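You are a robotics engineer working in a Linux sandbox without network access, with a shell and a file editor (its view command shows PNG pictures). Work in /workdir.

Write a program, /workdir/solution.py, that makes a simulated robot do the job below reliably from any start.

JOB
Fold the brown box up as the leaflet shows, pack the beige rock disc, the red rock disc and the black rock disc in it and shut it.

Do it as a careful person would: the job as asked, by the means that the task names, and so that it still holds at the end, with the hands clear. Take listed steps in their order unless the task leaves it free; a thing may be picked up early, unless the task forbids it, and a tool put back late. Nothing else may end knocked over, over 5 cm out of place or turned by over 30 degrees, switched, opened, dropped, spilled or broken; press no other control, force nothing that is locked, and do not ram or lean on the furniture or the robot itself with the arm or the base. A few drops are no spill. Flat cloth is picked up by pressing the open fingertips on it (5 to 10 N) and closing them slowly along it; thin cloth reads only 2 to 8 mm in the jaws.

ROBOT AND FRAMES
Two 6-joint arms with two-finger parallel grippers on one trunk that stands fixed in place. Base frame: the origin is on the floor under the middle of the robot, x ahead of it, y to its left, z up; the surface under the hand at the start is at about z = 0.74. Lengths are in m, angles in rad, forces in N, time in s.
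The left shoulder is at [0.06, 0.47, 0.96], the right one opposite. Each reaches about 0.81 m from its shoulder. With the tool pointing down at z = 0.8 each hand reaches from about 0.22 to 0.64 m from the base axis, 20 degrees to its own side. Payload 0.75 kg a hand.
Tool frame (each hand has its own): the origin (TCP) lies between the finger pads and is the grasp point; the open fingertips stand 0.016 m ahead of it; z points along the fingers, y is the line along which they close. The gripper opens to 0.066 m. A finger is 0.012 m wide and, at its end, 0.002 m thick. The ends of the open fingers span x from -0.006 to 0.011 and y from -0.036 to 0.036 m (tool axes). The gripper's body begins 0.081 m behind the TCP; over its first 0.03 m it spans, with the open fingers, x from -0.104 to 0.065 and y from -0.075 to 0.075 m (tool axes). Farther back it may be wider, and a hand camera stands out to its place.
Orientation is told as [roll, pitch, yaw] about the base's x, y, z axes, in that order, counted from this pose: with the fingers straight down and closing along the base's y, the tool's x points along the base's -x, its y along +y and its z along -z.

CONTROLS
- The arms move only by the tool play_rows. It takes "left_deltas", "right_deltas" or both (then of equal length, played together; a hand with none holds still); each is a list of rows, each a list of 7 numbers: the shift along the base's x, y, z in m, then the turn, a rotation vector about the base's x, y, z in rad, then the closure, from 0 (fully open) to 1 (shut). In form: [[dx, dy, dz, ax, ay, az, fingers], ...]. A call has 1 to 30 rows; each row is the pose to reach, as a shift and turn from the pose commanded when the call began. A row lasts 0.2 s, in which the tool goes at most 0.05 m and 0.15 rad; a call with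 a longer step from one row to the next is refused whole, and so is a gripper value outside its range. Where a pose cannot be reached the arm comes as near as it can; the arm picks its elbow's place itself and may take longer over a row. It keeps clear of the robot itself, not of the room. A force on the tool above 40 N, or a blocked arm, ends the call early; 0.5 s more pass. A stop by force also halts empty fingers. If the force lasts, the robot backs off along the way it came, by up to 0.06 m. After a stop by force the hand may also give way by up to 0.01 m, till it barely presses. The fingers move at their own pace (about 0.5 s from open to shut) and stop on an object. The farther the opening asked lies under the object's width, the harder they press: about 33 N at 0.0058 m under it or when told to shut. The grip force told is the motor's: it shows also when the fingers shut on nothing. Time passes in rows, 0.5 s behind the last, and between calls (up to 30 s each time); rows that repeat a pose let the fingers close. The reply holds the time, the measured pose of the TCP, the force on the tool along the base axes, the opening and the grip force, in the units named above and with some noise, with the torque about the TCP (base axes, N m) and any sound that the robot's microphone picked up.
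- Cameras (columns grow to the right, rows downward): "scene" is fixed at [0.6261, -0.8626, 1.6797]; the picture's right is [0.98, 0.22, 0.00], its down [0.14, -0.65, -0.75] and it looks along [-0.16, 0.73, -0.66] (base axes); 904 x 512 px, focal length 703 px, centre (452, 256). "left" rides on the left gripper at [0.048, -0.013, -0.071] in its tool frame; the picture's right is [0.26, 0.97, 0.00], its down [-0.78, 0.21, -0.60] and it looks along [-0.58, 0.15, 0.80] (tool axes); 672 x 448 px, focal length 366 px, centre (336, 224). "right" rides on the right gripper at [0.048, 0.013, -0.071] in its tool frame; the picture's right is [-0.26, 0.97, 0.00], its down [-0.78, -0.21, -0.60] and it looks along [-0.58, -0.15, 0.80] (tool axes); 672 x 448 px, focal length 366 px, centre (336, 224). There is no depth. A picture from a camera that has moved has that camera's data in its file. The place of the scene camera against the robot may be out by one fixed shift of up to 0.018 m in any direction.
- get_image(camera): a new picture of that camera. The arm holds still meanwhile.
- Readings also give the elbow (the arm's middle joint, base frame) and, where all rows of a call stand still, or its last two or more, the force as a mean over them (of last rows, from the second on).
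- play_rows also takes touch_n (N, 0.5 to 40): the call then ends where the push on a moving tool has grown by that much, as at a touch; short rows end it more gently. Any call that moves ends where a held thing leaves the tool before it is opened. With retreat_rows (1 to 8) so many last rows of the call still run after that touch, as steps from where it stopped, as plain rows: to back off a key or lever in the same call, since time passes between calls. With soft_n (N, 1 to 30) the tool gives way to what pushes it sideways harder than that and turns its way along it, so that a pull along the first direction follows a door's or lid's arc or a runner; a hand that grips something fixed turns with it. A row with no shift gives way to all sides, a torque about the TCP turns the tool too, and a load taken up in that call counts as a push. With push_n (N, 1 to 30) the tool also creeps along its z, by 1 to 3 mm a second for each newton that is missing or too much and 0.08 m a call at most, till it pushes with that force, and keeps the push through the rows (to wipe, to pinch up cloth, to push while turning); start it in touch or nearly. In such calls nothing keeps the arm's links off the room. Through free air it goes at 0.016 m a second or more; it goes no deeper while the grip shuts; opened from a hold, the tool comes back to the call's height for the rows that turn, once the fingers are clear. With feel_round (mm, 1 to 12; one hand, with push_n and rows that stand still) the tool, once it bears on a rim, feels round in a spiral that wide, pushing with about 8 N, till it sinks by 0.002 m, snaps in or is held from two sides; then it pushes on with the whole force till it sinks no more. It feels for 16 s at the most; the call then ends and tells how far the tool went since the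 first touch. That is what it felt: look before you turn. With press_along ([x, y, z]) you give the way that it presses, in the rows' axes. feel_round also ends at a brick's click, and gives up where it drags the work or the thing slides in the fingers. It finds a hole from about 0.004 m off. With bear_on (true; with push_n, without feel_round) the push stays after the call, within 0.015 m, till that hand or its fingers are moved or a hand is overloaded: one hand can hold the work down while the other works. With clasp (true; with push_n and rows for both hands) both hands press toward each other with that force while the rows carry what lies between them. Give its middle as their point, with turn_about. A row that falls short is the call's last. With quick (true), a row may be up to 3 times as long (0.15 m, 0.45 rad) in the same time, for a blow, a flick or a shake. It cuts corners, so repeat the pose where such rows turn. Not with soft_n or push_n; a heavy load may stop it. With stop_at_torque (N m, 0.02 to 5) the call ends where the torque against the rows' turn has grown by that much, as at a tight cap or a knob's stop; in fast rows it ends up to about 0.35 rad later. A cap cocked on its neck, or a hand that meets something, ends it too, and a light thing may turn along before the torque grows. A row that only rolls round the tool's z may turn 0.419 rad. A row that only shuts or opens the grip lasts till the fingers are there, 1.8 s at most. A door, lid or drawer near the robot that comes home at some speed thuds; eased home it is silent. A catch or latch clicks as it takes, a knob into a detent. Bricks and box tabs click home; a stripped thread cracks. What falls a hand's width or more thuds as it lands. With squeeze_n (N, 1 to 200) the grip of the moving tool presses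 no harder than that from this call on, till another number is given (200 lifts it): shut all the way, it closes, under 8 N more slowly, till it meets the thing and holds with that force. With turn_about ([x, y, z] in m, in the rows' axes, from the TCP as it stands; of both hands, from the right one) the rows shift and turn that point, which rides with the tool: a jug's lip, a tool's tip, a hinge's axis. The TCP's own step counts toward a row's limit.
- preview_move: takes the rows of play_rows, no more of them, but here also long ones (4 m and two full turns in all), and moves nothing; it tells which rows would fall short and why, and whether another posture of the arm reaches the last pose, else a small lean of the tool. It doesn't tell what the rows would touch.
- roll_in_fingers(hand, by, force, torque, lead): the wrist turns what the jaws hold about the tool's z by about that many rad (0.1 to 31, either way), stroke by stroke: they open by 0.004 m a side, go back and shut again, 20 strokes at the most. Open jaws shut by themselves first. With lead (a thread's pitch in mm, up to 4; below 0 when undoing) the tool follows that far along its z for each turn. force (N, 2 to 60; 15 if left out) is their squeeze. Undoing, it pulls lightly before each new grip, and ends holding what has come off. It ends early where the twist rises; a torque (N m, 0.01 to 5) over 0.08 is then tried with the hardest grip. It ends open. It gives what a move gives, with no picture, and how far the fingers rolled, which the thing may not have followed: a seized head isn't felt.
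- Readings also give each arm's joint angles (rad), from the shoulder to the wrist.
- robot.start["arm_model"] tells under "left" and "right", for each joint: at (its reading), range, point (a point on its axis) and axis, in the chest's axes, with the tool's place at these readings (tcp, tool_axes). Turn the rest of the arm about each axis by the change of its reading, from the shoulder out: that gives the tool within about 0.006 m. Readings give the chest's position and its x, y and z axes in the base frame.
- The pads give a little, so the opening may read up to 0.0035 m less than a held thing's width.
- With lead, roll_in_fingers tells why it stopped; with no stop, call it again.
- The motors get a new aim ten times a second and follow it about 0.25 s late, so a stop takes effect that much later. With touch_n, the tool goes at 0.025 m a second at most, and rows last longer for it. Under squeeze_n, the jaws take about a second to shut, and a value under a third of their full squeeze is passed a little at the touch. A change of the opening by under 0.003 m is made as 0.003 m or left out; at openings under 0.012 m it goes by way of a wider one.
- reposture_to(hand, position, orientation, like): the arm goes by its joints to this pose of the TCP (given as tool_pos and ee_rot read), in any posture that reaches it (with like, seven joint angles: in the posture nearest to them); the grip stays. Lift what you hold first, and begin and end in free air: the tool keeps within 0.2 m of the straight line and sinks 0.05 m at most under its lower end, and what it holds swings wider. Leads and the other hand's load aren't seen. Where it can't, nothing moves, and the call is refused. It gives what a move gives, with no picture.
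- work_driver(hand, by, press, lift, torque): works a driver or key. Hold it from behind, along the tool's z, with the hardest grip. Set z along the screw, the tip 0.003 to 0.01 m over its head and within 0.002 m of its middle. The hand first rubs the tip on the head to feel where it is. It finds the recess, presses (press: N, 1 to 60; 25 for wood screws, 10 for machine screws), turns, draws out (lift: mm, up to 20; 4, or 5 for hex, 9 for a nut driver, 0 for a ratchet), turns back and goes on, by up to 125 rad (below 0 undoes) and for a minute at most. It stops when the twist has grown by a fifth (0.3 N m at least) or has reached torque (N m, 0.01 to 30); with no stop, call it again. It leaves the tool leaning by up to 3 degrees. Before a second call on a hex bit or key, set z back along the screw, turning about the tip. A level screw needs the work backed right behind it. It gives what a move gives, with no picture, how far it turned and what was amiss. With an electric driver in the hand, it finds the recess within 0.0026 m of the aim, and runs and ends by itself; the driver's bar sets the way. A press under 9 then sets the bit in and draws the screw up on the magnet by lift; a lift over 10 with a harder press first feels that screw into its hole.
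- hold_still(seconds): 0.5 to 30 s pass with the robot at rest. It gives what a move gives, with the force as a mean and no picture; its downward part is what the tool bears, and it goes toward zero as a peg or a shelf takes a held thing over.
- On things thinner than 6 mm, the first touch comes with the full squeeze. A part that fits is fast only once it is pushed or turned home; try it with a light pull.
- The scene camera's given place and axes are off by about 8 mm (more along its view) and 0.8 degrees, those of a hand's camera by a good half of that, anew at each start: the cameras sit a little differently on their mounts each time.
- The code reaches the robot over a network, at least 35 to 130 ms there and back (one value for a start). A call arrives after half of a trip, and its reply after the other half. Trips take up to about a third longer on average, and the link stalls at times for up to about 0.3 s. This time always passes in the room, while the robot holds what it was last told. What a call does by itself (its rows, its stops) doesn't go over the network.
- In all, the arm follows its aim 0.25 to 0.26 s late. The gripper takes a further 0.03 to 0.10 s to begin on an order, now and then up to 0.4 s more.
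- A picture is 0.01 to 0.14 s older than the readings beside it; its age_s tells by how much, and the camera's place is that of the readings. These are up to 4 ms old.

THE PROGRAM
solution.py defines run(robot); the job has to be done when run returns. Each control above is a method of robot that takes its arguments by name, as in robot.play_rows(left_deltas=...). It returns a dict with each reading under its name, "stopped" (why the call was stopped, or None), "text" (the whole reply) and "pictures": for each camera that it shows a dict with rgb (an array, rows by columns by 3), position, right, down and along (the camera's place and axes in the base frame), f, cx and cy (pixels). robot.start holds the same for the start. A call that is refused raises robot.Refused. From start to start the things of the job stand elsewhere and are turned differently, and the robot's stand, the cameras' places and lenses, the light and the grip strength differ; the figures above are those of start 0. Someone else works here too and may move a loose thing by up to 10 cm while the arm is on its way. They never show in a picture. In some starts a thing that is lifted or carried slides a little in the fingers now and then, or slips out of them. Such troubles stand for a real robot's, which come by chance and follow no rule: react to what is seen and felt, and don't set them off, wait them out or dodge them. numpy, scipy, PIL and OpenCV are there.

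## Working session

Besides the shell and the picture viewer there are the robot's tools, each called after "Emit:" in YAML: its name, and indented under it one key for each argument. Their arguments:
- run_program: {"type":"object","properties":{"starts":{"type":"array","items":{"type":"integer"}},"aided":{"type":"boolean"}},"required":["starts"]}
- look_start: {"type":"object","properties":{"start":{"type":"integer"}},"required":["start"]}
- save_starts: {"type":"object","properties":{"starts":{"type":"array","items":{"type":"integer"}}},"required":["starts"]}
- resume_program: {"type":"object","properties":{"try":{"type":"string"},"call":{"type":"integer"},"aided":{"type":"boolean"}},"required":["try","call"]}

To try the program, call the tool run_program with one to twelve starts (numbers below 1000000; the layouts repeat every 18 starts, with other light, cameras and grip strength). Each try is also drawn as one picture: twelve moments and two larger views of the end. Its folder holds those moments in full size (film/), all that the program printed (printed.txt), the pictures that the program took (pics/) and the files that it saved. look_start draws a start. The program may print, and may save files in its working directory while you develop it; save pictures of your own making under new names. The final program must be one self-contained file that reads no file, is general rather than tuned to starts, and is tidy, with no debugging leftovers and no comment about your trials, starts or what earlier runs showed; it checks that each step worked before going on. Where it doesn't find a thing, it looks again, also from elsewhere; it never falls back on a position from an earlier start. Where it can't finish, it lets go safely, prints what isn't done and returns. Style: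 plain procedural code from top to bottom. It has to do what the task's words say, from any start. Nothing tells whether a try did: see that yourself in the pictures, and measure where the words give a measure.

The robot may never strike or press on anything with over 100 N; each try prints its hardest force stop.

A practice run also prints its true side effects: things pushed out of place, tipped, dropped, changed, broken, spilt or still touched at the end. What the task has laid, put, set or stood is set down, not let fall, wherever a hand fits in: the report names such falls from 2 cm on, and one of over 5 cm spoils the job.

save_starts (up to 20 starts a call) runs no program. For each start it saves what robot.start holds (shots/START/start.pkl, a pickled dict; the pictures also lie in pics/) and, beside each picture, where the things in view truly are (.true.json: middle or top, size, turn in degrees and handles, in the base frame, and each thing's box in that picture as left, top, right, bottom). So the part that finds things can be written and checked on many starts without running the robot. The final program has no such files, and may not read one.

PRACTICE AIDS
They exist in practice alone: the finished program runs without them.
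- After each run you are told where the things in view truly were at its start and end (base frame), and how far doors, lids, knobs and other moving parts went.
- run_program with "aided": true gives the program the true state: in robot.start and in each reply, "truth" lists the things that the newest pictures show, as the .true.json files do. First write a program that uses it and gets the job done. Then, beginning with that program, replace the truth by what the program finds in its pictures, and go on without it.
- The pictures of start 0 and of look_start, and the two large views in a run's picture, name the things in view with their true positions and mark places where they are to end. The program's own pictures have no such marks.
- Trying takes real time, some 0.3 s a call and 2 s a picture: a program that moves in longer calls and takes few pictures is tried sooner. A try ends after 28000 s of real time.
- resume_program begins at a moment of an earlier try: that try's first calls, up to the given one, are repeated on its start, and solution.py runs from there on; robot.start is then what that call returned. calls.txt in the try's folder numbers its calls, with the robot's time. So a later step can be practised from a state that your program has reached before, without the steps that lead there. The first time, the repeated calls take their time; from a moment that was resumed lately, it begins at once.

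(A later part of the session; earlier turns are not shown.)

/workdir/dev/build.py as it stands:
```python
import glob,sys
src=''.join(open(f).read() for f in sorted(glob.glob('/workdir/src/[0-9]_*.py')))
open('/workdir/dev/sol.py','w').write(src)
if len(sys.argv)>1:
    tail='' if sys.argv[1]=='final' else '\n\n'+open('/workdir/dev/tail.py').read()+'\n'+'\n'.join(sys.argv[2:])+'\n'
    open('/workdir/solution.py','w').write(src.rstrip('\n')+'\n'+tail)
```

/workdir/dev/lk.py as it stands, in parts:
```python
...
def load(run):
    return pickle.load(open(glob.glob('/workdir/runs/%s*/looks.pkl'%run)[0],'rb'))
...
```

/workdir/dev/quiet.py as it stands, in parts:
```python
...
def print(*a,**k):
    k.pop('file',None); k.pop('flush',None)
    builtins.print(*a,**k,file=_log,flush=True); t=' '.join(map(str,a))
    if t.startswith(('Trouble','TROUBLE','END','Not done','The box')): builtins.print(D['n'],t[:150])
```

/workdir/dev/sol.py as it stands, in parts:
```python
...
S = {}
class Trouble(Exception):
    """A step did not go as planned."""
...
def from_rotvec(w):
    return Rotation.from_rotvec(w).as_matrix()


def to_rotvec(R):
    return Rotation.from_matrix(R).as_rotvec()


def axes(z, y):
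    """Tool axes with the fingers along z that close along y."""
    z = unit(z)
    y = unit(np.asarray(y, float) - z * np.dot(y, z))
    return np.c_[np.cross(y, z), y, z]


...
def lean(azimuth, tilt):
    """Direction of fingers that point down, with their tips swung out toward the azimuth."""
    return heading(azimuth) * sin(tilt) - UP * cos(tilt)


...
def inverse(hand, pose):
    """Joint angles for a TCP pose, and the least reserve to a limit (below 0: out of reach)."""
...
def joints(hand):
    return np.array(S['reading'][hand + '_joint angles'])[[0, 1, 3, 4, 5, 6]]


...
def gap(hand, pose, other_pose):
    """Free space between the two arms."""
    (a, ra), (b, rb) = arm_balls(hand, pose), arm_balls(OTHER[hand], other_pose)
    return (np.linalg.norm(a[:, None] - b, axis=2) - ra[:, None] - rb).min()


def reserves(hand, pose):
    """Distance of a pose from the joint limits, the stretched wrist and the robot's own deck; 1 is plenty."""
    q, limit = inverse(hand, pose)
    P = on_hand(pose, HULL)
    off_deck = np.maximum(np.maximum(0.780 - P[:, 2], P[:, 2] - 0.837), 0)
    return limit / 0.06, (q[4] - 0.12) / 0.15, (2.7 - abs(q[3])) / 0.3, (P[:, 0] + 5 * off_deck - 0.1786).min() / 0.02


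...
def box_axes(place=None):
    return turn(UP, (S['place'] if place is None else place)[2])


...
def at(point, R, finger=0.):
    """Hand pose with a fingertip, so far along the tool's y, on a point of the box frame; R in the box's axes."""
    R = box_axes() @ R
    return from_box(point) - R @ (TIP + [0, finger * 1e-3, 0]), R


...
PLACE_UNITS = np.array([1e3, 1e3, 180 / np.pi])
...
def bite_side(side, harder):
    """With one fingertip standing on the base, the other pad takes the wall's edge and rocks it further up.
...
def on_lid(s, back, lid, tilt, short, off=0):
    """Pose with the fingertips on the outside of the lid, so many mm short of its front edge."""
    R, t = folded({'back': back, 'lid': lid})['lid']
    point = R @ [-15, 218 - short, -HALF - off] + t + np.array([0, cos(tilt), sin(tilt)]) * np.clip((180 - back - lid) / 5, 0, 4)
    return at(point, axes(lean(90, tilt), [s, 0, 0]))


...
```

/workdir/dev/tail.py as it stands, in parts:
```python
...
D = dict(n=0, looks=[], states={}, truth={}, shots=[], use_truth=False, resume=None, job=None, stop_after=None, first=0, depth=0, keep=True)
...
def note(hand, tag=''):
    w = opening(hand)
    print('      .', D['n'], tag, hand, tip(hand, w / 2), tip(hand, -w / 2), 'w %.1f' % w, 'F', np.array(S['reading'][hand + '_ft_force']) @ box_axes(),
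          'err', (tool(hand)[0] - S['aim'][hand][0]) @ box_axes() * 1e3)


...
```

```bash
cd /workdir; sed -n 1,60p runs/131_start316/log.txt | cut -c1-330; echo ....; grep -n -A75 "fold_front()" runs/131_start308/log.txt | head -130 | cut -c1-260
```

```text
0 t=0 survey()
7 t=8 overlook('left', [0.348, 0.117, 0.74], 0.4)
calibrated {'left': array([-0.2, -0.3,  0.1,  1.9,  0.2, -1.5]), 'right': array([ 0.3, -0.2,  0.3, -0.8,  0.2, -1.7])} [316.9  99.2 -53.4] [-2.7 -2.  -0. ]
    42 look moved [-0.2 -0.2 -0. ] err [-3.1 -2.3 -0.1]  cpu 0.4
42 t=66 fold_sides()
44 t=66 overlook('left', [0.317, 0.099, 0.74], np.float64(0.22115595446810407))
    47 look moved [ 0.  -0.1  0.1] err [-2.9 -2.4  0. ]  cpu 1.5
48 t=74 drag([0.35, 0.1, -53.322],)
    57 look moved [-8.2 -4.  -0.6] err [-2.8 -2.6 -0.5]  cpu 0.5
58 t=86 hold('right', (100, -75), [(140, 30), (120, 30), (100, 35), (140, 20), (120, 20), (105, 45)], 44, 14)
63 t=96 bite_side('left', 0)
      >> 68 play_rows stopped in row 3 (left hand): the force on the tool passed its limit at 59 N (the readings are from after the stop); the commanded pose is now the measured one []
Trouble while folding the sides: stopped in row 3 (left hand): the force on the tool passed its limit at 59 N (the readings are from after the stop); the commanded pose is now the measured one
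68 t=106 withdraw()
    81 look moved [ 1.2 -2.3 -0. ] err [-3.3 -2.6 -0.4]  cpu 0.4
81 t=124 fold_sides()
    83 look moved [ 0.1  0.  -0. ] err [-3.2 -2.6 -0.4]  cpu 0.7
84 t=124 hold('right', (100, -75), [(140, 30), (120, 30), (100, 35), (140, 20), (120, 20), (105, 45)], 44, 14)
89 t=135 bite_side('left', 0)
    98 look moved [0.3 0.4 0. ] err [-2.6 -2.1 -0.1] left 22 cpu 0.7
98 t=152 bite_side('left', 0)
    109 look moved [ 0.1 -0.6  0.1] err [-2.6 -2.8 -0. ] left 40 cpu 0.7
109 t=171 bite_side('left', 0)
    121 look moved [ 0.3 -0.2  0. ] err [-2.3 -2.7  0.1] left 77, left back ear -4 cpu 0.8
124 t=202 carry([0.38, 0.165, -26.002],)
      grip left 1.9 [ 1.1 -1.8  0.7]
    131 look moved [ 1.8 -3.5 -0.7] err [-2.4 -2.9 -0.6] left front ear -4(+3) cpu 0.5
133 t=220 hold('right', (15, -125), [(115, 48)], 50, 12)
135 t=228 bite_side('right', 0)
    145 look moved [-4.8  1.4  1.6] err [-2.  -2.9 -0.4] right 15 cpu 0.7
145 t=245 bite_side('right', 0)
    155 look moved [ 0.  -0.1  0. ] err [-2.  -3.  -0.3] right 22 cpu 1.3
155 t=263 bite_side('right', 0)
    166 look moved [ 0.1 -0.1  0.1] err [-1.6 -3.2 -0.4] right 32 cpu 0.7
166 t=283 bite_side('right', 0)
    177 look moved [ 1.2 -0.7  0.1] err [-0.4 -3.9 -0.3] right 46 cpu 0.7
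177 t=302 bite_side('right', 0)
    189 look moved [-2.9  1.1 -0. ] err [-2.9 -2.9 -0.4] right 74 cpu 0.7
189 t=326 crease_side('left', 15)
197 t=354 overlook('left', [0.376, 0.163, 0.74], np.float64(0.2546730866570665))
    200 look moved [-0.6 -0.9 -0.1] err [-3.4 -3.7 -0.5] left 91, left front ear -23(+3), left back ear -24 cpu 2.3
200 t=357 crease_side('right', 15)
209 t=381 overlook('left', [0.375, 0.162, 0.74], np.float64(0.2556608848675129))
    212 look moved [ 0.7 -0.2  0.2] err [-2.8 -3.9 -0.3] right 93, right front ear -34, right back ear -34 cpu 3.0
    214 look moved [ 0.   0.1 -0. ] err [-2.7 -3.8 -0.3]  cpu 0.5
214 t=384 fold_ears()
214 t=384 roll_ear('left', 'back')
      grip left 2.1 [-0.7 -0.2 -1.9]
    227 look moved [ 0.4  0.1 -0.1] err [-2.6 -3.8 -0.4] left back ear 84, left 88 cpu 1.1
227 t=417 tuck_ear('left', 'back', 168)
    235 look moved [ 0.7 -1.6 -0.2] err [-3.1 -4.3 -0.1] left back ear 92 cpu 1.2
235 t=432 roll_ear('right', 'back')
      grip left 2.4 [-0.2  0.1 -0.4]
    247 look moved [ 0.4  0.4 -0.1] err [-2.7 -3.9 -0.1] right back ear 84, right 87 cpu 1.7
247 t=457 tuck_ear('right', 'back', 168)
    252 look moved [-1.3 -0.2  0.3] err [-2.8 -4.1 -0.4] right 89, right back ear 91(+4) cpu 0.6
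252 t=469 roll_ear('left', 'front')
      grip left 2.1 [-1.4 -2.5 -3.8]
    264 look moved [-2.8  1.3  1. ] err [-2.4 -3.2 -0.4] left front ear 83, left 84 cpu 1.1
264 t=494 tuck_ear('left', 'front', 164)
....
55:249 t=514 fold_front()
56-249 t=514 raise_front()
57-250 t=514 carry([0.325, 0.06, -26.002],)
58-      grip left 2.1 [-1.5  0.8 -1.5]
59-    257 look moved [3.6 0.6 0.6] err [-1.6  1.6 -0.3]  cpu 0.5
60-    267 look moved [-4.4  2.1 -0.9] err [-2.6  3.3 -0.7] front 2, left 91 cpu 0.5
61-267 t=549 hold('left', (-10, 24), [(-80, 25)], 34, 14)
62-    276 look moved [ 1.7 -1.1  0.6] err [-1.2  1.8 -0.4] front 28 cpu 1.0
63-276 t=570 roll_front()
64-282 t=597 click_front()
65-Trouble while folding the front wall: the tabs did not click
66-285 t=606 withdraw()
67-292 t=621 overlook('left', [0.326, 0.062, 0.74], np.float64(0.25623257916034115))
68-    295 look moved [-1.1  0.9 -0. ] err [-1.7  1.7 -0.4] left back ear 90, inner 48(-3), top 57(+4), front 52, right 92 cpu 11.1 [0.79, 0.78, 0.98, 0.9]
69:295 t=624 fold_front()
70-296 t=624 hold('left', (-10, 24), [(-80, 25)], 34, 14)
71-305 t=654 roll_front()
72-      >> 307 play_rows stopped in row 6 (right hand): the held thing left the tool; the commanded pose is now the measured one []
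73-310 t=667 click_front()
74-Trouble while folding the front wall: the tabs did not click
75-313 t=677 withdraw()
76-324 t=695 overlook('left', [0.327, 0.068, 0.74], np.float64(0.26721594628008827))
77-    327 look moved [1.7 1.4 0.6] err [-1.6  1.2 -0.2]  cpu 6.4 [0.98, 0.78, 0.98, 0.83]
78:327 t=698 fold_front()
79-328 t=698 hold('left', (-10, 24), [(-80, 25)], 34, 14)
80-335 t=721 roll_front()
81-      >> 337 play_rows stopped in row 6 (right hand): the held thing left the tool; the commanded pose is now the measured one []
82-340 t=736 click_front()
83-Trouble while folding the front wall: the tabs did not click
84-343 t=744 withdraw()
85-354 t=763 overlook('left', [0.329, 0.07, 0.74], np.float64(0.2670280151500467))
86-    357 look moved [0.3 0.8 0.1] err [-1.5  1.6 -0.2] inner 50(-3) cpu 5.8 [0.98, 0.78, 0.98, 0.79]
87:357 t=766 fold_front()
88-358 t=766 hold('left', (-10, 24), [(-80, 25)], 34, 14)
89-364 t=787 roll_front()
90-      >> 365 play_rows stopped in row 30 (right hand): the held thing left the tool; the commanded pose is now the measured one []
91-368 t=800 click_front()
92-Trouble while folding the front wall: the tabs did not click
93-371 t=809 withdraw()
94-382 t=827 overlook('left', [0.329, 0.069, 0.74], np.float64(0.265784359290993))
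95-    385 look moved [-0.4  1.4  0.1] err [-1.6  1.2 -0.3]  cpu 5.8 [0.98, 0.78, 0.98, 0.78]
96:385 t=830 fold_front()
97-386 t=830 hold('left', (-10, 24), [(-80, 25)], 34, 14)
98-395 t=854 roll_front()
99-      >> 397 play_rows stopped in row 6 (right hand): the held thing left the tool; the commanded pose is now the measured one []
100-400 t=869 click_front()
101-      >> 406 play_rows None ['heard: click, click']
102-    413 look moved [ 1.6 -0.6  0.2] err [-1.4  2.2 -0.4] top 81(+9), inner 98(-8), front 89 cpu 0.4
103-    423 look moved [-0.1  0.1 -0. ] err [-1.3  2.5 -0.4] top 94(-4), inner 85(+5) cpu 0.4
104-423 t=906 fold_back()
105-424 t=906 take_front()
106-      grip right 8.4 [0.9 2.2 2.2]
107-427 t=912 raise_lid()
108-      grip left 2.1 [ 1.7 -0.8 -0.2]
109-    447 look moved [3.9 3.2 0.6] err [-1.8  2.3 -0.5] right back ear 89(-5), left wing 68, back 44, lid 20 cpu 1.4
110-447 t=962 tuck_wing('left', 168)
111-      >> 452 play_rows stopped in row 19 (left hand): the held thing left the tool; the commanded pose is now the measured one []
112-      >> 453 play_rows stopped in row 1 (left hand): the held thing left the tool; the commanded pose is now the measured one []
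113-      >> 454 play_rows stopped in row 1 (left hand): the held thing left the tool; the commanded pose is now the measured one []
114-    457 look moved [ 3.8 -1.5 -1.9] err [-1.6  1.4 -0.7] left wing 93, lid 23, back 40 cpu 0.7
115-    460 look moved [-0.2  0.3  0.2] err [-1.4  1.7 -0.5]  cpu 0.4
116-    462 look moved [-0. -0.  0.] err [-1.4  1.7 -0.5]  cpu 0.4
117-462 t=984 fold_lid()
118-466 t=992 carry([0.315, 0.095, -26.002],)
119-      grip left 2.1 [-0.6 -0.8 -1.1]
120-    475 look moved [ 0.7 -0.9  0.3] err [-1.   2.4 -0.2]  cpu 0.4
121-477 t=1015 hold('right', (30, 4), [(112, 31)], 64, 20)
122-482 t=1024 take_wing('right',)
123-      grip left 2.1 [-1.5  0.2 -1.8]
124-    494 look moved [-0.8 -1.   0.7] err [-1.3  2.   0. ] back 44, right wing 60 cpu 5.5 [0.88, 0.88, 0.88]
125-494 t=1046 tuck_wing('right', 168)
126-    501 look moved [-0.1 -0.3  0.1] err [-1.   1.9 -0.1] back 40, right wing 91 cpu 0.7
127-501 t=1066 roll_flap(130,)
128-      grip left 2.1 [-1.  -0.8 -2.8]
129-    509 look moved [-0.5 -0.2  0. ] err [-1.3  1.8 -0.2] flap 61, back 19 cpu 1.8
130-    513 look moved [ 0.5 -0.2  0.2] err [-1.4  2.2 -0.1] right 90 cpu 0.4
131-513 t=1091 pack()
132-      spot beige scene (array([479.3, -39.1, 744. ]), array([204.4, -50.6,   4. ]), array([-1.7,  0.9]))
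133-      spot red scene (array([546., -83., 744.]), array([283.4, -62.5,   4. ]), array([-2.,  1.]))
134-      spot black scene (array([ 612.2, -128.2,  744. ]), array([362.5, -75.9,   4. ]), array([-2.8, -1.3]))
135-514 t=1091 pack_disc('beige', 0.055)
136-      spot beige right (array([479.8, -39.7, 744. ]), array([205.1, -51. ,   4. ]), array([-1.2,  0.3]))
137-      grip right 40.5 [0.9 1.5 1.5]
138-    522 look moved [-0.   0.1 -0. ] err [-1.4  2.3 -0.1]  cpu 0.4
139-      spot beige scene None
140-      spot red scene (array([546., -83., 744.]), array([283.4, -62.5,   4. ]), array([-2.,  1.]))
141-      spot black scene (array([ 612.2, -128.2,  744. ]), array([362.5, -75.8,   4. ]), array([-2.8, -1.3]))
142-526 t=1109 overlook('right', [0.315, 0.092, 0.74], 0.3)
143-      spot beige right (array([278.8, 132.4, 744. ]), array([-49.4,  21.2,   4. ]), array([0.8, 1.4]))
144-      spot red right None
145-      spot black right None
146-      spot beige scene None
147-      spot red scene (array([546., -83., 744.]), array([283.4, -62.5,   4. ]), array([-2.,  1.]))
148-      spot black scene (array([ 612.6, -128. ,  744. ]), array([362.7, -75.5,   4. ]), array([-2.4, -1. ]))
149-529 t=1111 pack_disc('red', 0.055)
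150-      spot red right (array([546.3, -83.7, 744. ]), array([284., -63.,   4.]), array([-1.7,  0.3]))
151-      grip right 40.7 [ 1.4  1.9 -0.2]
152-    537 look moved [-0.2  0.4 -0.2] err [-1.4  2.  -0.1]  cpu 0.4
153-      spot beige scene None
154-      spot red scene None
155-      spot black scene (array([ 612.2, -128.2,  744. ]), array([363.1, -75.1,   4. ]), array([-2.8, -1.3]))
156-541 t=1130 overlook('right', [0.315, 0.093, 0.74], 0.3)
157-      spot beige right (array([279.2, 132.4, 744. ]), array([-48.8,  21. ,   4. ]), array([-0.8,  1.4]))
158-      spot red right (array([365.7,  91.7, 744. ]), array([46.8, 20.4,  4. ]), array([-1.3,  1.7]))
159-      spot black right None
160-      spot beige scene None
161-      spot red scene None
162-      spot black scene (array([ 612.6, -128. ,  744. ]), array([363.3, -74.8,   4. ]), array([-2.4, -1. ]))
163-544 t=1132 pack_disc('black', 0.055)
164-      spot black right (array([ 613., -128.,  744.]), array([363.6, -74.6,   4. ]), array([-2., -1.]))
165-      grip right 40.7 [3.7 0.5 3.7]
166-    552 look moved [0.2 0.3 0. ] err [-1.6  2.2 -0.4]  cpu 0.4
167-      spot beige scene None
168-      spot red scene None
169-      spot black scene None
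170-556 t=1152 overlook('right', [0.315, 0.093, 0.74], 0.3)
171-      spot beige right (array([275., 134., 744.]), array([-53.3,  20.3,   4. ]), array([-2.,  2.]))
```

```bash
cd /workdir; for s in 302 316; do echo == $s; grep -n -A30 "fold_lid()" runs/131_start$s/log.txt | cut -c1-200 | head -12;  grep -n -A12 "shut()" runs/131_start$s/log.txt | cut -c1-200; done; ls runs/130_start302 runs/130_start302/*|head -60; cat runs/130_start302/printed.txt | cut -c1-300; sed -n 385,425p runs/130_start302/calls.txt | cut -c1-220
```

```text
== 302
78:317 t=670 fold_lid()
79-319 t=675 carry([0.315, 0.095, -26.002],)
80-      grip left 1.9 [-0.3 -0.3  0.4]
81-    326 look moved [ 2.5 -0.9  0.1] err [0.5 2.  0.1]  cpu 0.4
82-328 t=695 hold('right', (30, 4), [(112, 31)], 64, 20)
83-333 t=704 take_wing('right',)
84-      grip left 1.9 [ 0.6 -0.1  1.2]
85-    345 look moved [-0.2 -1.2  0.6] err [0.3 1.7 0.5] right 89, right wing 60 cpu 1.8
86-345 t=728 tuck_wing('right', 168)
87-    353 look moved [-0.2  0.  -0. ] err [0.4 2.2 0.1] flap -5, right wing 91 cpu 0.7
88-353 t=745 roll_flap(130,)
89-      grip left 1.9 [-0.9 -0.3 -1.8]
143:426 t=858 shut()
144-449 t=913 overlook('left', [0.32, 0.092, 0.74], np.float64(0.2571622292937703))
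145-    452 look moved [2.8 3.7 1.3] err [ 0.4  2.  -0.2] lid 95(-4), back 87, flap 84, right back ear 89(-5), right wing 89 cpu 9.7 [0.98, 0.68, 0.68, 0.98, 0.98]
146-The box is folded, packed and shut.
147-END calls 453 t 927.9
== 316
91:385 t=749 fold_lid()
92-387 t=754 carry([0.315, 0.095, -26.002],)
93-      grip left 1.9 [ 0.4 -1.2  1.2]
94-    394 look moved [ 1.   1.2 -0.2] err [-3.1 -1.6 -0.5]  cpu 0.4
95-396 t=775 hold('right', (30, 4), [(112, 31)], 64, 20)
96-401 t=783 take_wing('right',)
97-      grip left 1.9 [-3.5 -0.8 -0.7]
98-    413 look moved [-0.9 -1.   0.4] err [-2.9 -1.2 -0.2] right 89, back 41, right wing 60 cpu 1.7
99-413 t=807 tuck_wing('right', 168)
100-    418 look moved [-0.1 -0.1  0. ] err [-2.6 -1.3 -0.4] back 36, right wing 90 cpu 0.7
101-418 t=821 roll_flap(130,)
102-      grip left 1.9 [ 0.9 -0.8 -2.2]
177:493 t=925 shut()
178-513 t=976 overlook('left', [0.315, 0.096, 0.74], np.float64(0.2571622292937703))
179-    516 look moved [2.4 3.6 1.4] err [-2.8 -2.4 -0.1] lid 95(+10), left back ear 89, back 87, flap 84(-5), right back ear 89, right wing 89 cpu 6.9
180-The box is folded, packed and shut.
181-END calls 517 t 988.5
runs/130_start302/calls.txt
runs/130_start302/film.png
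runs/130_start302/printed.txt
runs/130_start302/solution.py

runs/130_start302:
calls.txt
film
film.png
pics
printed.txt
solution.py

runs/130_start302/film:
00_0s.png
01_127s.png
02_257s.png
03_449s.png
04_595s.png
05_672s.png
06_762s.png
07_789s.png
08_857s.png
09_913s.png
10_933s.png
11_962s.png

runs/130_start302/pics:
000_left.json
000_left.png
000_right.json
000_right.png
000_scene.json
000_scene.png
008_scene.json
008_scene.png
010_left.json
010_left.png
013_left.json
013_left.png
015_left.json
015_left.png
018_left.json
018_left.png
020_left.json
020_left.png
023_left.json
023_left.png
025_left.json
025_left.png
028_left.json
028_left.png
032_right.json
032_right.png
034_right.json
034_right.png
037_right.json
037_right.png
039_right.json
039_right.png
Trouble while shutting the box: stopped in row 5 (left hand): the force on the tool passed its limit at 40 N (the readings are from after the stop) (hand on the other arm); the commanded pose is now the measured one
Trouble while shutting the box: the left arm has no room to work here
Trouble while shutting the box: the left arm has no room to work here
Trouble while shutting the box: the left arm has no room to work here
Trouble while shutting the box: the left arm has no room to work here
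Trouble while shutting the box: the left arm has no room to work here
Not done: shutting the box
385 789.3 s play_rows
386 789.3 s get_image
387 791.7 s play_rows
388 791.7 s get_image
389 791.9 s get_image
390 796.0 s play_rows
391 796.0 s get_image
392 797.6 s play_rows
393 799.0 s play_rows
394 801.2 s play_rows
395 804.5 s play_rows
396 804.6 s get_image
397 804.7 s get_image
398 806.1 s play_rows
399 808.4 s play_rows
400 811.0 s play_rows
401 811.0 s get_image
402 813.4 s play_rows
403 813.4 s get_image
404 813.6 s get_image
405 813.7 s get_image
406 814.1 s get_image
407 817.3 s play_rows
408 819.5 s play_rows
409 823.5 s play_rows
410 825.0 s play_rows
411 831.6 s play_rows
412 833.2 s play_rows
413 834.8 s play_rows
414 836.7 s play_rows
415 840.7 s play_rows
416 842.2 s play_rows
417 843.3 s hold_still
418 844.5 s play_rows
419 845.6 s play_rows
420 847.4 s play_rows
421 848.4 s play_rows
422 849.1 s reposture_to
423 853.5 s play_rows
424 855.3 s play_rows
425 856.5 s play_rows
```

```bash
cd /workdir; cat > solution.py <<'E'
import numpy as np
def run(robot):
    s=robot.start
    print(s['text'][:1500])
    for c in ('scene','left','right'):
        r=robot.get_image(camera=c)
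    for t in r.get('truth') or []: print(t['name'], t.get('centre'), t.get('now'), t.get('turn'))
E
```

```text
(no output)
```

Emit:
resume_program:
  try: "130_start302"
  call: 416
  aided: true

```text
start 302: the program ran to its end; ended at 842 s after 3 calls; force stops 1, the hardest at 40 N; side effects: disc box lid is still touched; disc box flap is still touched; picture: runs/132_start302/film.png
truly, at the start (base frame, m): brown box middle [0.313, 0.075, 0.741], turned -62.0 degrees; rock disc middle [0.487, -0.065, 0.753], turned -168.0 degrees; brown box inside top [0.314, 0.076, 0.743], turned -62.0 degrees; rock disc middle [0.524, -0.136, 0.753], turned -153.0 degrees; rock disc middle [0.56, -0.207, 0.753], turned -138.0 degrees; brown box right front ear middle [0.294, -0.069, 0.741], turned to -0.0 degrees (shut 90.0, open 0.0); brown box front wall middle [0.24, 0.036, 0.741], turned to -0.0 degrees (shut 90.0, open 0.0); disc tray middle [0.524, -0.136, 0.744], turned -153.0 degrees; brown box right side middle [0.369, -0.029, 0.741], turned to 0.0 degrees (shut 90.0, open 0.0); brown box wall top middle [0.218, 0.024, 0.741], turned to -0.0 degrees (shut 90.0, open 0.0); brown box inner wall middle [0.196, 0.012, 0.741], turned to -0.0 degrees (shut 90.0, open 0.0); brown box back wall middle [0.386, 0.114, 0.741], turned to -0.0 degrees (shut 90.0, open 0.0); brown box left side middle [0.257, 0.179, 0.741], turned to 0.0 degrees (shut 90.0, open 0.0); brown box left front ear middle [0.182, 0.139, 0.741], turned to -0.0 degrees (shut 90.0, open 0.0); brown box left back ear middle [0.33, 0.218, 0.741], turned to 0.0 degrees (shut 90.0, open 0.0); brown box right back ear middle [0.441, 0.01, 0.741], turned to 0.0 degrees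 (shut 90.0, open 0.0)
truly, at the end (base frame, m): brown box middle [0.33, 0.043, 0.741], turned -24.0 degrees; rock disc middle [0.291, 0.088, 0.752], turned -146.0 degrees; brown box inside top [0.331, 0.044, 0.743], turned -24.0 degrees; rock disc middle [0.385, 0.046, 0.752], turned -122.0 degrees; rock disc middle [0.335, 0.057, 0.752], turned -99.0 degrees; brown box lid middle [0.34, 0.065, 0.824], turned to 48.7 degrees (shut 90.0, open 0.0); brown box wall top middle [0.306, -0.011, 0.784], turned to 93.3 degrees (shut 90.0, open 0.0); brown box lid flap middle [0.319, 0.02, 0.849], turned to 102.9 degrees (shut 90.0, open 0.0); brown box inner wall middle [0.307, -0.007, 0.763], turned to 85.7 degrees (shut 90.0, open 0.0); brown box front wall middle [0.304, -0.014, 0.763], turned to 89.3 degrees (shut 90.0, open 0.0); brown box right lid wing middle [0.418, 0.015, 0.815], turned to 90.5 degrees (shut 90.0, open 0.0); brown box right side middle [0.418, 0.003, 0.763], turned to 89.7 degrees (shut 90.0, open 0.0); brown box back wall middle [0.356, 0.1, 0.763], turned to 86.4 degrees (shut 90.0, open 0.0); brown box right back ear middle [0.42, 0.066, 0.763], turned to 89.3 degrees (shut 90.0, open 0.0); brown box left side middle [0.242, 0.083, 0.763], turned to 89.4 degrees (shut 90.0, open 0.0); disc tray middle [0.527, -0.14, 0.744], turned -153.0 degrees
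truly, parts that move: brown box right front ear turns from 90 (shut) to 0 (open) degrees: -0 at the start, -48.3 to 145.6 on the way, 89.5 at the end; brown box front wall turns from 90 (shut) to 0 (open) degrees: -0 at the start, -1.6 to 90.7 on the way, 89.3 at the end; brown box right side turns from 90 (shut) to 0 (open) degrees: 0 at the start, 0 to 154 on the way, 89.7 at the end; brown box wall top turns from 90 (shut) to 0 (open) degrees: -0 at the start, -0.2 to 98.6 on the way, 93.3 at the end; brown box inner wall turns from 90 (shut) to 0 (open) degrees: -0 at the start, -0 to 109.1 on the way, 85.7 at the end; brown box back wall turns from 90 (shut) to 0 (open) degrees: -0 at the start, -0.3 to 86.5 on the way, 86.4 at the end; brown box left side turns from 90 (shut) to 0 (open) degrees: 0 at the start, 0 to 151.9 on the way, 89.4 at the end; brown box left front ear turns from 90 (shut) to 0 (open) degrees: -0 at the start, -42 to 146.1 on the way, 89.5 at the end
t: 842.2
left_tool_pos: [0.3301, 0.064, 0.8661]
left_ee_rot: [0.012, 0.696, 1.236]
left_ft_force: [0.6, 1.8, 3.5]
left_torque: [-0.22, 0.03, 0.09]
left_grip_width: 0.0502
left_finger_force: 0.4
left_joint angles: [0.738, 0.461, 0.0, 1.765, 0.911, 0.852, 1.367]
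left_elbow: [0.198, 0.3439, 1.2019]
right_tool_pos: [0.3428, -0.0137, 0.8076]
right_ee_rot: [0.049, -0.337, 1.018]
right_ft_force: [0.7, -0.9, -0.1]
right_torque: [0.23, -0.06, 0.1]
right_grip_width: 0.0502
right_finger_force: 0.3
right_joint angles: [0.995, 0.63, 0.0, 1.548, 0.094, 0.632, -0.098]
right_elbow: [0.1821, -0.281, 1.167]
left joints allow a turn about the tool's z of: [4.363, -1.571]
chest position: [-0.0001, -0.0001, 0.9598]
chest axes: [[1.0, 0.0, 0.0001], [0.0, 1.0, 0.0], [-0.0001, 0.0, 1.0]]
stops so far: 1, the hardest at 40 N
stopped in row 5 (left hand): the force on the tool passed its limit at 40 N (the readings are from after the stop) (hand on the other arm); the commanded pose is now the measured one
brown box [0.33, 0.043, 0.741] None None
rock disc [0.291, 0.088, 0.752] None None
brown box inside None None None
rock disc [0.385, 0.046, 0.752] None None
rock disc [0.335, 0.057, 0.752] None None
brown box lid [0.34, 0.065, 0.824] 48.7 None
brown box wall top [0.306, -0.011, 0.784] 93.3 None
brown box lid flap [0.319, 0.02, 0.849] 102.9 None
brown box inner wall [0.307, -0.007, 0.763] 85.7 None
brown box front wall [0.304, -0.014, 0.763] 89.3 None
brown box right lid wing [0.418, 0.015, 0.815] 90.5 None
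brown box right side [0.418, 0.003, 0.763] 89.7 None
brown box back wall [0.356, 0.1, 0.763] 86.5 None
brown box right back ear [0.42, 0.066, 0.763] 89.3 None
brown box left side [0.242, 0.083, 0.763] 89.4 None
disc tray [0.527, -0.14, 0.744] None None
```

```bash
cd /workdir; ls runs/132_start302/pics; python3 -c "
import cv2,glob,numpy as np
f=sorted(glob.glob('runs/132_start302/pics/*.png'))[-3:]
print(f)
ims=[cv2.imread(x) for x in f]
s=[i for i in ims if i.shape[1]>800][0]
s=cv2.resize(s[0:330,150:600],None,fx=2.2,fy=2.2,interpolation=cv2.INTER_CUBIC)
o=np.vstack([cv2.resize(i,(544,363)) for i in ims if i.shape[1]<800])
cv2.imwrite('v.png',np.hstack([s,o]))
"
```

```text
469_scene.json
469_scene.png
470_left.json
470_left.png
471_right.json
471_right.png
['runs/132_start302/pics/469_scene.png', 'runs/132_start302/pics/470_left.png', 'runs/132_start302/pics/471_right.png']
```

View /workdir/v.png

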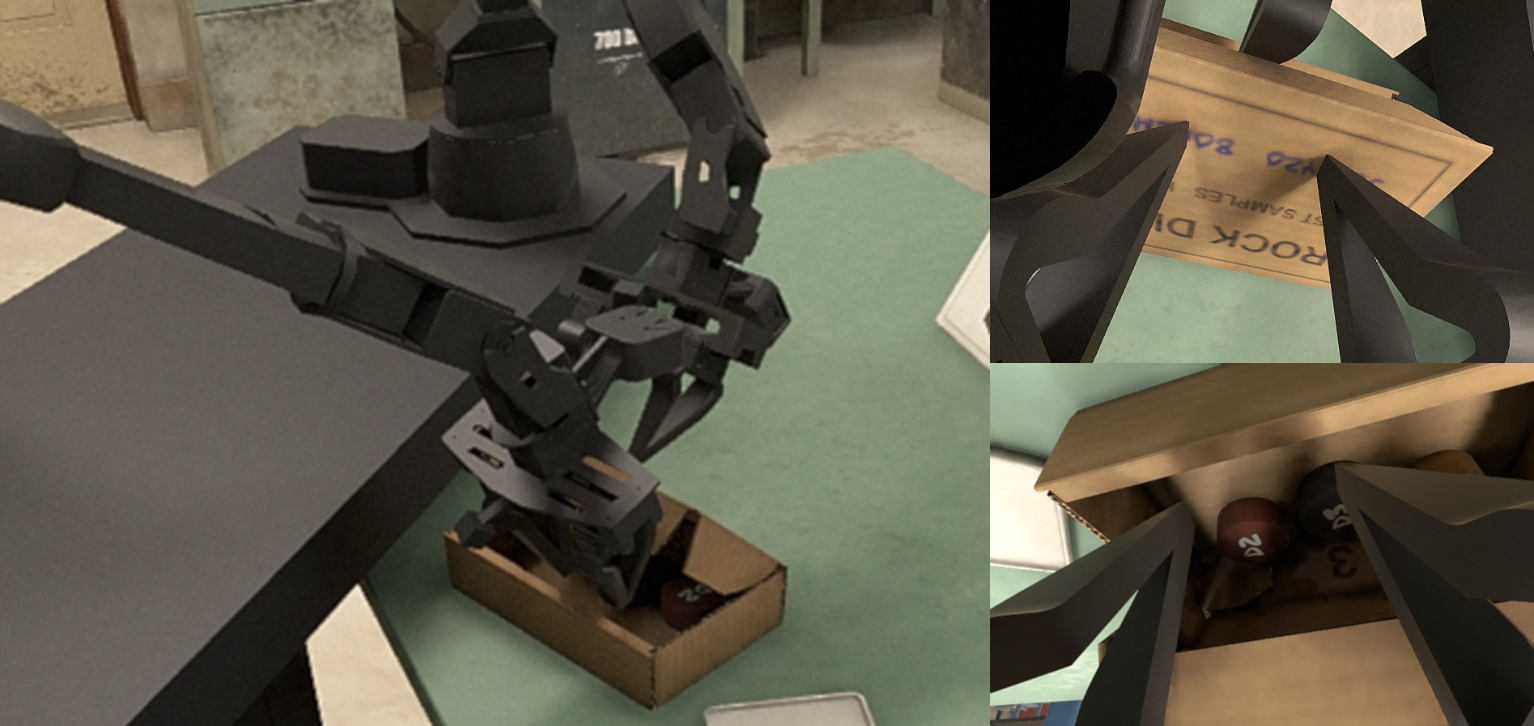

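```bash
cd /workdir; grep -h -o "passed its limit at [0-9]* N.\{0,80\}" runs/1[0-3]*/log.txt runs/130*/printed.txt 2>/dev/null | sed 's/(the readings are from after the stop)//; s/; the comm.*//' | sort | uniq -c; 
cat > dev/t3.py <<'E'
from lk import *
S.update(pickle.load(open('/workdir/runs/129_start201/states.pkl','rb'))[373])
def at_rim(s, y, z, tilt=20,x=40): return at([x, y, z], axes(lean(90, tilt), [s, 0, 0]))
def lid(a,tilt,short,x):
    p,R=on_lid(-1,90,a,tilt,short); return p+box_axes()[:,0]*(x+15)*1e-3,R
for place in ((330,43,-24),(315,95,-26)):
  S['place']=np.array(place)/PLACE_UNITS; print(place)
  for xl,xr,tl,tr in ((-15,40,-35,20),(-25,45,-35,20),(-35,45,-35,20),(-15,40,-42,20),(-15,40,-35,28),(-15,40,-42,28),(-25,45,-40,25),(-25,45,-42,28),(-20,40,-45,25)):
    g=lambda L,R: gap('left',L,R)*1e3
    print((xl,xr,tl,tr),np.array([g(lid(a,tl,25,xl),at_rim(-1,y,53,tr,xr)) for a,y in ((61,-52),(61,-46),(53,-46),(66,-48),(70,-48),(77,-48))]),
       'res',np.round([min(min(reserves('left',lid(a,tl,25,xl))) for a in (53,77,90)),min(reserves('right',at_rim(-1,-84,60,tr,xr)))],2))
E
cd dev; python3 t3.py
```

```text
      2 passed its limit at 40 N 
      2 passed its limit at 40 N  (hand on the other arm)
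      2 passed its limit at 41 N 
      1 passed its limit at 41 N  (hand on the other arm)
      1 passed its limit at 42 N  (hand on the other arm)
      2 passed its limit at 59 N 
      2 passed its limit at 70 N 
(330, 43, -24)
(-15, 40, -35, 20) [3.3 1.3 1.9 3.  4.7 8.8] res [4.2 2.9]
(-25, 45, -35, 20) [12.6  7.3  9.7  9.6 11.  14.5] res [4.1 2.9]
(-35, 45, -35, 20) [14.8  9.7 12.1 11.9 13.3 16.6] res [3.9 2.9]
(-15, 40, -42, 20) [ 9.9  7.   8.4  8.6 10.  13.4] res [4.4 2.9]
(-15, 40, -35, 28) [15.3 11.8 13.9 13.1 14.1 16.8] res [4.2 1.4]
(-15, 40, -42, 28) [24.6 20.5 23.1 21.7 22.5 23.5] res [4.4 1.4]
(-25, 45, -40, 25) [27.8 24.8 26.5 26.  26.9 21.7] res [4.2 2. ]
(-25, 45, -42, 28) [35.2 31.7 33.9 31.  29.  21.8] res [4.3 1.4]
(-20, 40, -45, 25) [26.3 22.5 24.6 23.8 24.7 21.8] res [4.5 1.9]
(315, 95, -26)
(-15, 40, -35, 20) [3.3 1.3 1.9 3.  4.7 8.8] res [4.1 3.3]
(-25, 45, -35, 20) [12.6  7.3  9.7  9.6 11.  14.5] res [3.8 3.3]
(-35, 45, -35, 20) [14.8  9.7 12.1 11.9 13.3 16.6] res [3.4 3.3]
(-15, 40, -42, 20) [ 9.9  7.   8.4  8.6 10.  13.4] res [4.4 3.3]
(-15, 40, -35, 28) [15.3 11.8 13.9 13.1 14.1 16.8] res [4.1 1.8]
(-15, 40, -42, 28) [24.6 20.5 23.1 21.7 22.5 23.5] res [4.4 1.8]
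(-25, 45, -40, 25) [27.8 24.8 26.5 26.  26.9 21.7] res [3.9 2.4]
(-25, 45, -42, 28) [35.2 31.7 33.9 31.  29.  21.8] res [4.  1.8]
(-20, 40, -45, 25) [26.3 22.5 24.6 23.8 24.7 21.8] res [3.9 2.4]
```

```bash
cd /workdir; grep -l "limit at \(70\|59\)" runs/1[0-3]*/log.txt; for f in $(grep -l "limit at \(70\|59\)" runs/1[0-3]*/log.txt); do grep -B4 -m1 "limit at \(70\|59\)" $f | cut -c1-200; done; sed -n 60,72p runs/131_start316/calls.txt
```

```text
runs/114_start110/log.txt
runs/131_start316/log.txt
69 t=111 fold_sides()
    71 look moved [0. 0. 0.] err [-0.9  1.6 -0.3]  cpu 0.7
72 t=111 hold('right', (100, -75), [(140, 30), (120, 30), (100, 35), (140, 20), (120, 20), (105, 45)], 44, 14)
77 t=122 bite_side('left',)
      >> 84 play_rows stopped in row 3 (left hand): the force on the tool passed its limit at 70 N (the readings are from after the stop); the commanded pose is now the measured one []
48 t=74 drag([0.35, 0.1, -53.322],)
    57 look moved [-8.2 -4.  -0.6] err [-2.8 -2.6 -0.5]  cpu 0.5
58 t=86 hold('right', (100, -75), [(140, 30), (120, 30), (100, 35), (140, 20), (120, 20), (105, 45)], 44, 14)
63 t=96 bite_side('left', 0)
      >> 68 play_rows stopped in row 3 (left hand): the force on the tool passed its limit at 59 N (the readings are from after the stop); the commanded pose is now the measured one []
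60 92.6 s play_rows
61 93.5 s play_rows
62 94.5 s play_rows
63 96.5 s play_rows
64 100.3 s play_rows
65 101.2 s play_rows
66 103.0 s play_rows
67 104.8 s play_rows
68 105.8 s play_rows
69 106.9 s hold_still
70 108.0 s play_rows
71 109.2 s play_rows
72 111.0 s play_rows
```

```bash
cd /workdir; cat > dev/x5.py <<'E'
D['resume']=('131_start316',63)
_c2=call
def call(name,**a):
    r=_c2(name,**a)
    if name=='play_rows':
        note('left','n=%d ff %.1f'%(len(a.get('left_deltas',[])),r['left_finger_force'])); print('         q',joints('left').round(3).tolist(), r['left_torque'])
        if D['n']==68: print(np.round(np.array(a['left_deltas'])*[1e3,1e3,1e3,57,57,57,66],1)[:8])
    return r
def job():
    bite_side('left',0)
D['job']=job
E
python3 dev/build.py dev "$(cat dev/x5.py)"
```

```text
(no output)
```

Emit:
resume_program:
  try: "131_start316"
  call: 63
  aided: true

```text
start 316: the program ran to its end; ended at 107 s after 6 calls; force stops 1, the hardest at 47 N; side effects: disc box is still touched; disc box front is still touched; disc box right front ear is still touched; disc box left side is still touched; picture: runs/133_start316/film.png
truly, at the start (base frame, m): brown box middle [0.32, 0.101, 0.741], turned -53.0 degrees; rock disc middle [0.485, -0.111, 0.753], turned -156.0 degrees; brown box inside top [0.321, 0.102, 0.743], turned -53.0 degrees; rock disc middle [0.535, -0.174, 0.753], turned -141.0 degrees; rock disc middle [0.585, -0.236, 0.753], turned -126.0 degrees; brown box back wall middle [0.386, 0.151, 0.741], turned to -0.0 degrees (shut 90.0, open 0.0); brown box right side middle [0.391, 0.007, 0.741], turned to 0.0 degrees (shut 90.0, open 0.0); brown box front wall middle [0.253, 0.051, 0.741], turned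 to -0.0 degrees (shut 90.0, open 0.0); brown box right back ear middle [0.456, 0.057, 0.741], turned to 0.0 degrees (shut 90.0, open 0.0); brown box wall top middle [0.233, 0.037, 0.741], turned to -0.0 degrees (shut 90.0, open 0.0); brown box right front ear middle [0.322, -0.044, 0.741], turned to -0.0 degrees (shut 90.0, open 0.0); brown box inner wall middle [0.214, 0.022, 0.741], turned to 0.0 degrees (shut 90.0, open 0.0); brown box left side middle [0.249, 0.196, 0.741], turned to 0.0 degrees (shut 90.0, open 0.0); brown box lid middle [0.448, 0.198, 0.741], turned to -0.0 degrees (shut 90.0, open 0.0); brown box left back ear middle [0.315, 0.245, 0.741], turned to 0.0 degrees (shut 90.0, open 0.0); brown box left front ear middle [0.18, 0.145, 0.741], turned to -0.0 degrees (shut 90.0, open 0.0)
truly, at the end (base frame, m): brown box middle [0.345, 0.099, 0.742], turned -54.0 degrees; rock disc middle [0.485, -0.111, 0.753], turned -156.0 degrees; brown box inside top [0.346, 0.1, 0.743], turned -54.0 degrees; rock disc middle [0.535, -0.174, 0.753], turned -141.0 degrees; rock disc middle [0.585, -0.236, 0.753], turned -126.0 degrees; brown box left side middle [0.275, 0.194, 0.742], turned to 0.6 degrees (shut 90.0, open 0.0); brown box right front ear middle [0.346, -0.047, 0.741], turned to 0.0 degrees (shut 90.0, open 0.0); brown box left back ear middle [0.342, 0.243, 0.742], turned to 0.0 degrees (shut 90.0, open 0.0); brown box right side middle [0.415, 0.004, 0.742], turned to -0.0 degrees (shut 90.0, open 0.0); brown box front wall middle [0.278, 0.049, 0.741], turned to -0.0 degrees (shut 90.0, open 0.0); brown box wall top middle [0.258, 0.035, 0.742], turned to 0.2 degrees (shut 90.0, open 0.0); brown box inner wall middle [0.238, 0.02, 0.742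], turned to 0.0 degrees (shut 90.0, open 0.0); brown box back wall middle [0.412, 0.148, 0.742], turned to 0.0 degrees (shut 90.0, open 0.0); brown box left lid wing middle [0.413, 0.283, 0.742], turned to 0.0 degrees (shut 90.0, open 0.0); brown box right back ear middle [0.481, 0.053, 0.742], turned to 0.1 degrees (shut 90.0, open 0.0); brown box lid middle [0.475, 0.194, 0.742], turned to -0.0 degrees (shut 90.0, open 0.0)
truly, parts that move: brown box back wall turns from 90 (shut) to 0 (open) degrees: -0 at the start, -0 to -0 on the way, 0 at the end; brown box right side turns from 90 (shut) to 0 (open) degrees: 0 at the start, 0 to 0 on the way, -0 at the end; brown box front wall turns from 90 (shut) to 0 (open) degrees: -0 at the start, -0 to -0 on the way, -0 at the end; brown box right back ear turns from 90 (shut) to 0 (open) degrees: 0 at the start, 0 to 0.1 on the way, 0.1 at the end; brown box wall top turns from 90 (shut) to 0 (open) degrees: -0 at the start, -0 to 0.2 on the way, 0.2 at the end; brown box right front ear turns from 90 (shut) to 0 (open) degrees: -0 at the start, -0 to -0 on the way, 0 at the end; brown box inner wall turns from 90 (shut) to 0 (open) degrees: 0 at the start, 0 to 0 on the way, 0 at the end; brown box left side turns from 90 (shut) to 0 (open) degrees: 0 at the start, 0 to 0.6 on the way, 0.6 at the end
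63 t=96 bite_side('left', 0)
      . 64 n=16 ff 0.0 left [-144.1   -2.2    6.6] [-78.2  -1.6  10.2] w 66.0 F [ 2.1 -0.4  1.7] err [ 0.5 -1.9  0.5]
         q [0.92, 0.419, 2.122, -0.033, 0.545, 1.58] [0.08, 0.13, 0.03]
      . 65 n=2 ff 0.0 left [-145.3   -0.5    5. ] [-79.4  -0.6   8.2] w 66.0 F [ 0. -1.  2.] err [-0.5 -0.5 -1.3]
         q [0.916, 0.424, 2.122, -0.033, 0.545, 1.566] [0.05, 0.01, -0.01]
      . 66 n=2 ff 0.1 left [-144.8   -0.7    5.6] [-78.9  -1.2   9. ] w 66.0 F [ 2.7 -0.6 -3.8] err [-0.1 -0.9 -0.6]
         q [0.915, 0.422, 2.122, -0.026, 0.545, 1.553] [-0.07, 0.01, 0.0]
      . 67 n=6 ff 0.2 left [-144.7    0.8    0.5] [-80.2   0.5   3.8] w 64.6 F [ 4.9 -0.1 21.5] err [-0.7  0.7  1.3]
         q [0.909, 0.436, 2.124, -0.021, 0.529, 1.545] [0.41, 0.33, 0.09]
      . 68 n=6 ff 10.9 left [-139.3    1.2    0.6] [-83.8   0.8   3.2] w 55.6 F [-8.4 -0.6 26.2] err [-2.2  1.1  0.9]
         q [0.909, 0.44, 2.117, -0.024, 0.536, 1.546] [-0.73, -0.42, 0.03]
[[ 4.7 -6.1  1.8 -0.5 -0.4  0.  20. ]
 [ 4.7 -6.1  1.8 -0.5 -0.4  0.  20. ]
 [ 4.7 -6.1  1.8 -0.5 -0.4  0.  20. ]
 [ 4.7 -6.1  1.8 -0.5 -0.4  0.  20. ]
 [ 4.7 -6.1  1.8 -0.5 -0.4  0.  20. ]
 [ 4.7 -6.1  1.8 -0.5 -0.4  0.  20. ]]
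      >> 69 play_rows stopped in row 3 (left hand): the force on the tool passed its limit at 47 N (the readings are from after the stop); the commanded pose is now the measured one []
      . 69 n=20 ff 0.4 left [-139.6    1.2    0.7] [-81.4   0.7   3.3] w 58.3 F [ 2.5  0.3 -0.1] err [-20.4   1.  -14.4]
         q [0.909, 0.443, 2.11, -0.023, 0.543, 1.543] [0.14, 0.08, -0.03]
TROUBLE stopped in row 3 (left hand): the force on the tool passed its limit at 47 N (the readings are from after the stop); the commanded pose is now the measured one
END calls 69 t 106.8
```

```bash
cd /workdir; cat > dev/x5.py <<'E'
D['resume']=('131_start316',63)
_c2=call
def call(name,**a):
    if name=='play_rows' and D['n']>=68 and len(a.get('left_deltas',[]))==20:
        rows=np.array(a['left_deltas']); print(np.round(rows*[1e3,1e3,1e3,57,57,57,66],1)[:8]); last=np.zeros(6)
        for k in range(7):
            d=np.r_[rows[k,:3]-last[:3],to_rotvec(from_rotvec(rows[k,3:6])@from_rotvec(last[3:6]).T),rows[k,6]]; last=rows[k]
            r=_c2(name,left_deltas=[d.tolist()]); note('left','k=%d ff %.1f'%(k,r['left_finger_force'])); print('         q',joints('left').round(3).tolist(), r['left_torque'])
            if r['stopped']: break
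        raise Trouble('x')
    r=_c2(name,**a)
    if name=='play_rows': note('left','n=%d ff %.1f'%(len(a.get('left_deltas',[])),r['left_finger_force']))
    return r
_cf=command_for
def command_for(hand,pose,push=None,finger=0.):
    out=_cf(hand,pose,push,finger)
    if D['n'] in (67,68) and D.setdefault('k',0)<14:
        D['k']+=1; print('     cmd',D['n'],(inverse(hand,out)[0]*1e3).round(0),S['sense'][hand],push)
    return out
def job():
    bite_side('left',0)
D['job']=job
E
python3 dev/build.py dev "$(cat dev/x5.py)"
```

```text
(no output)
```

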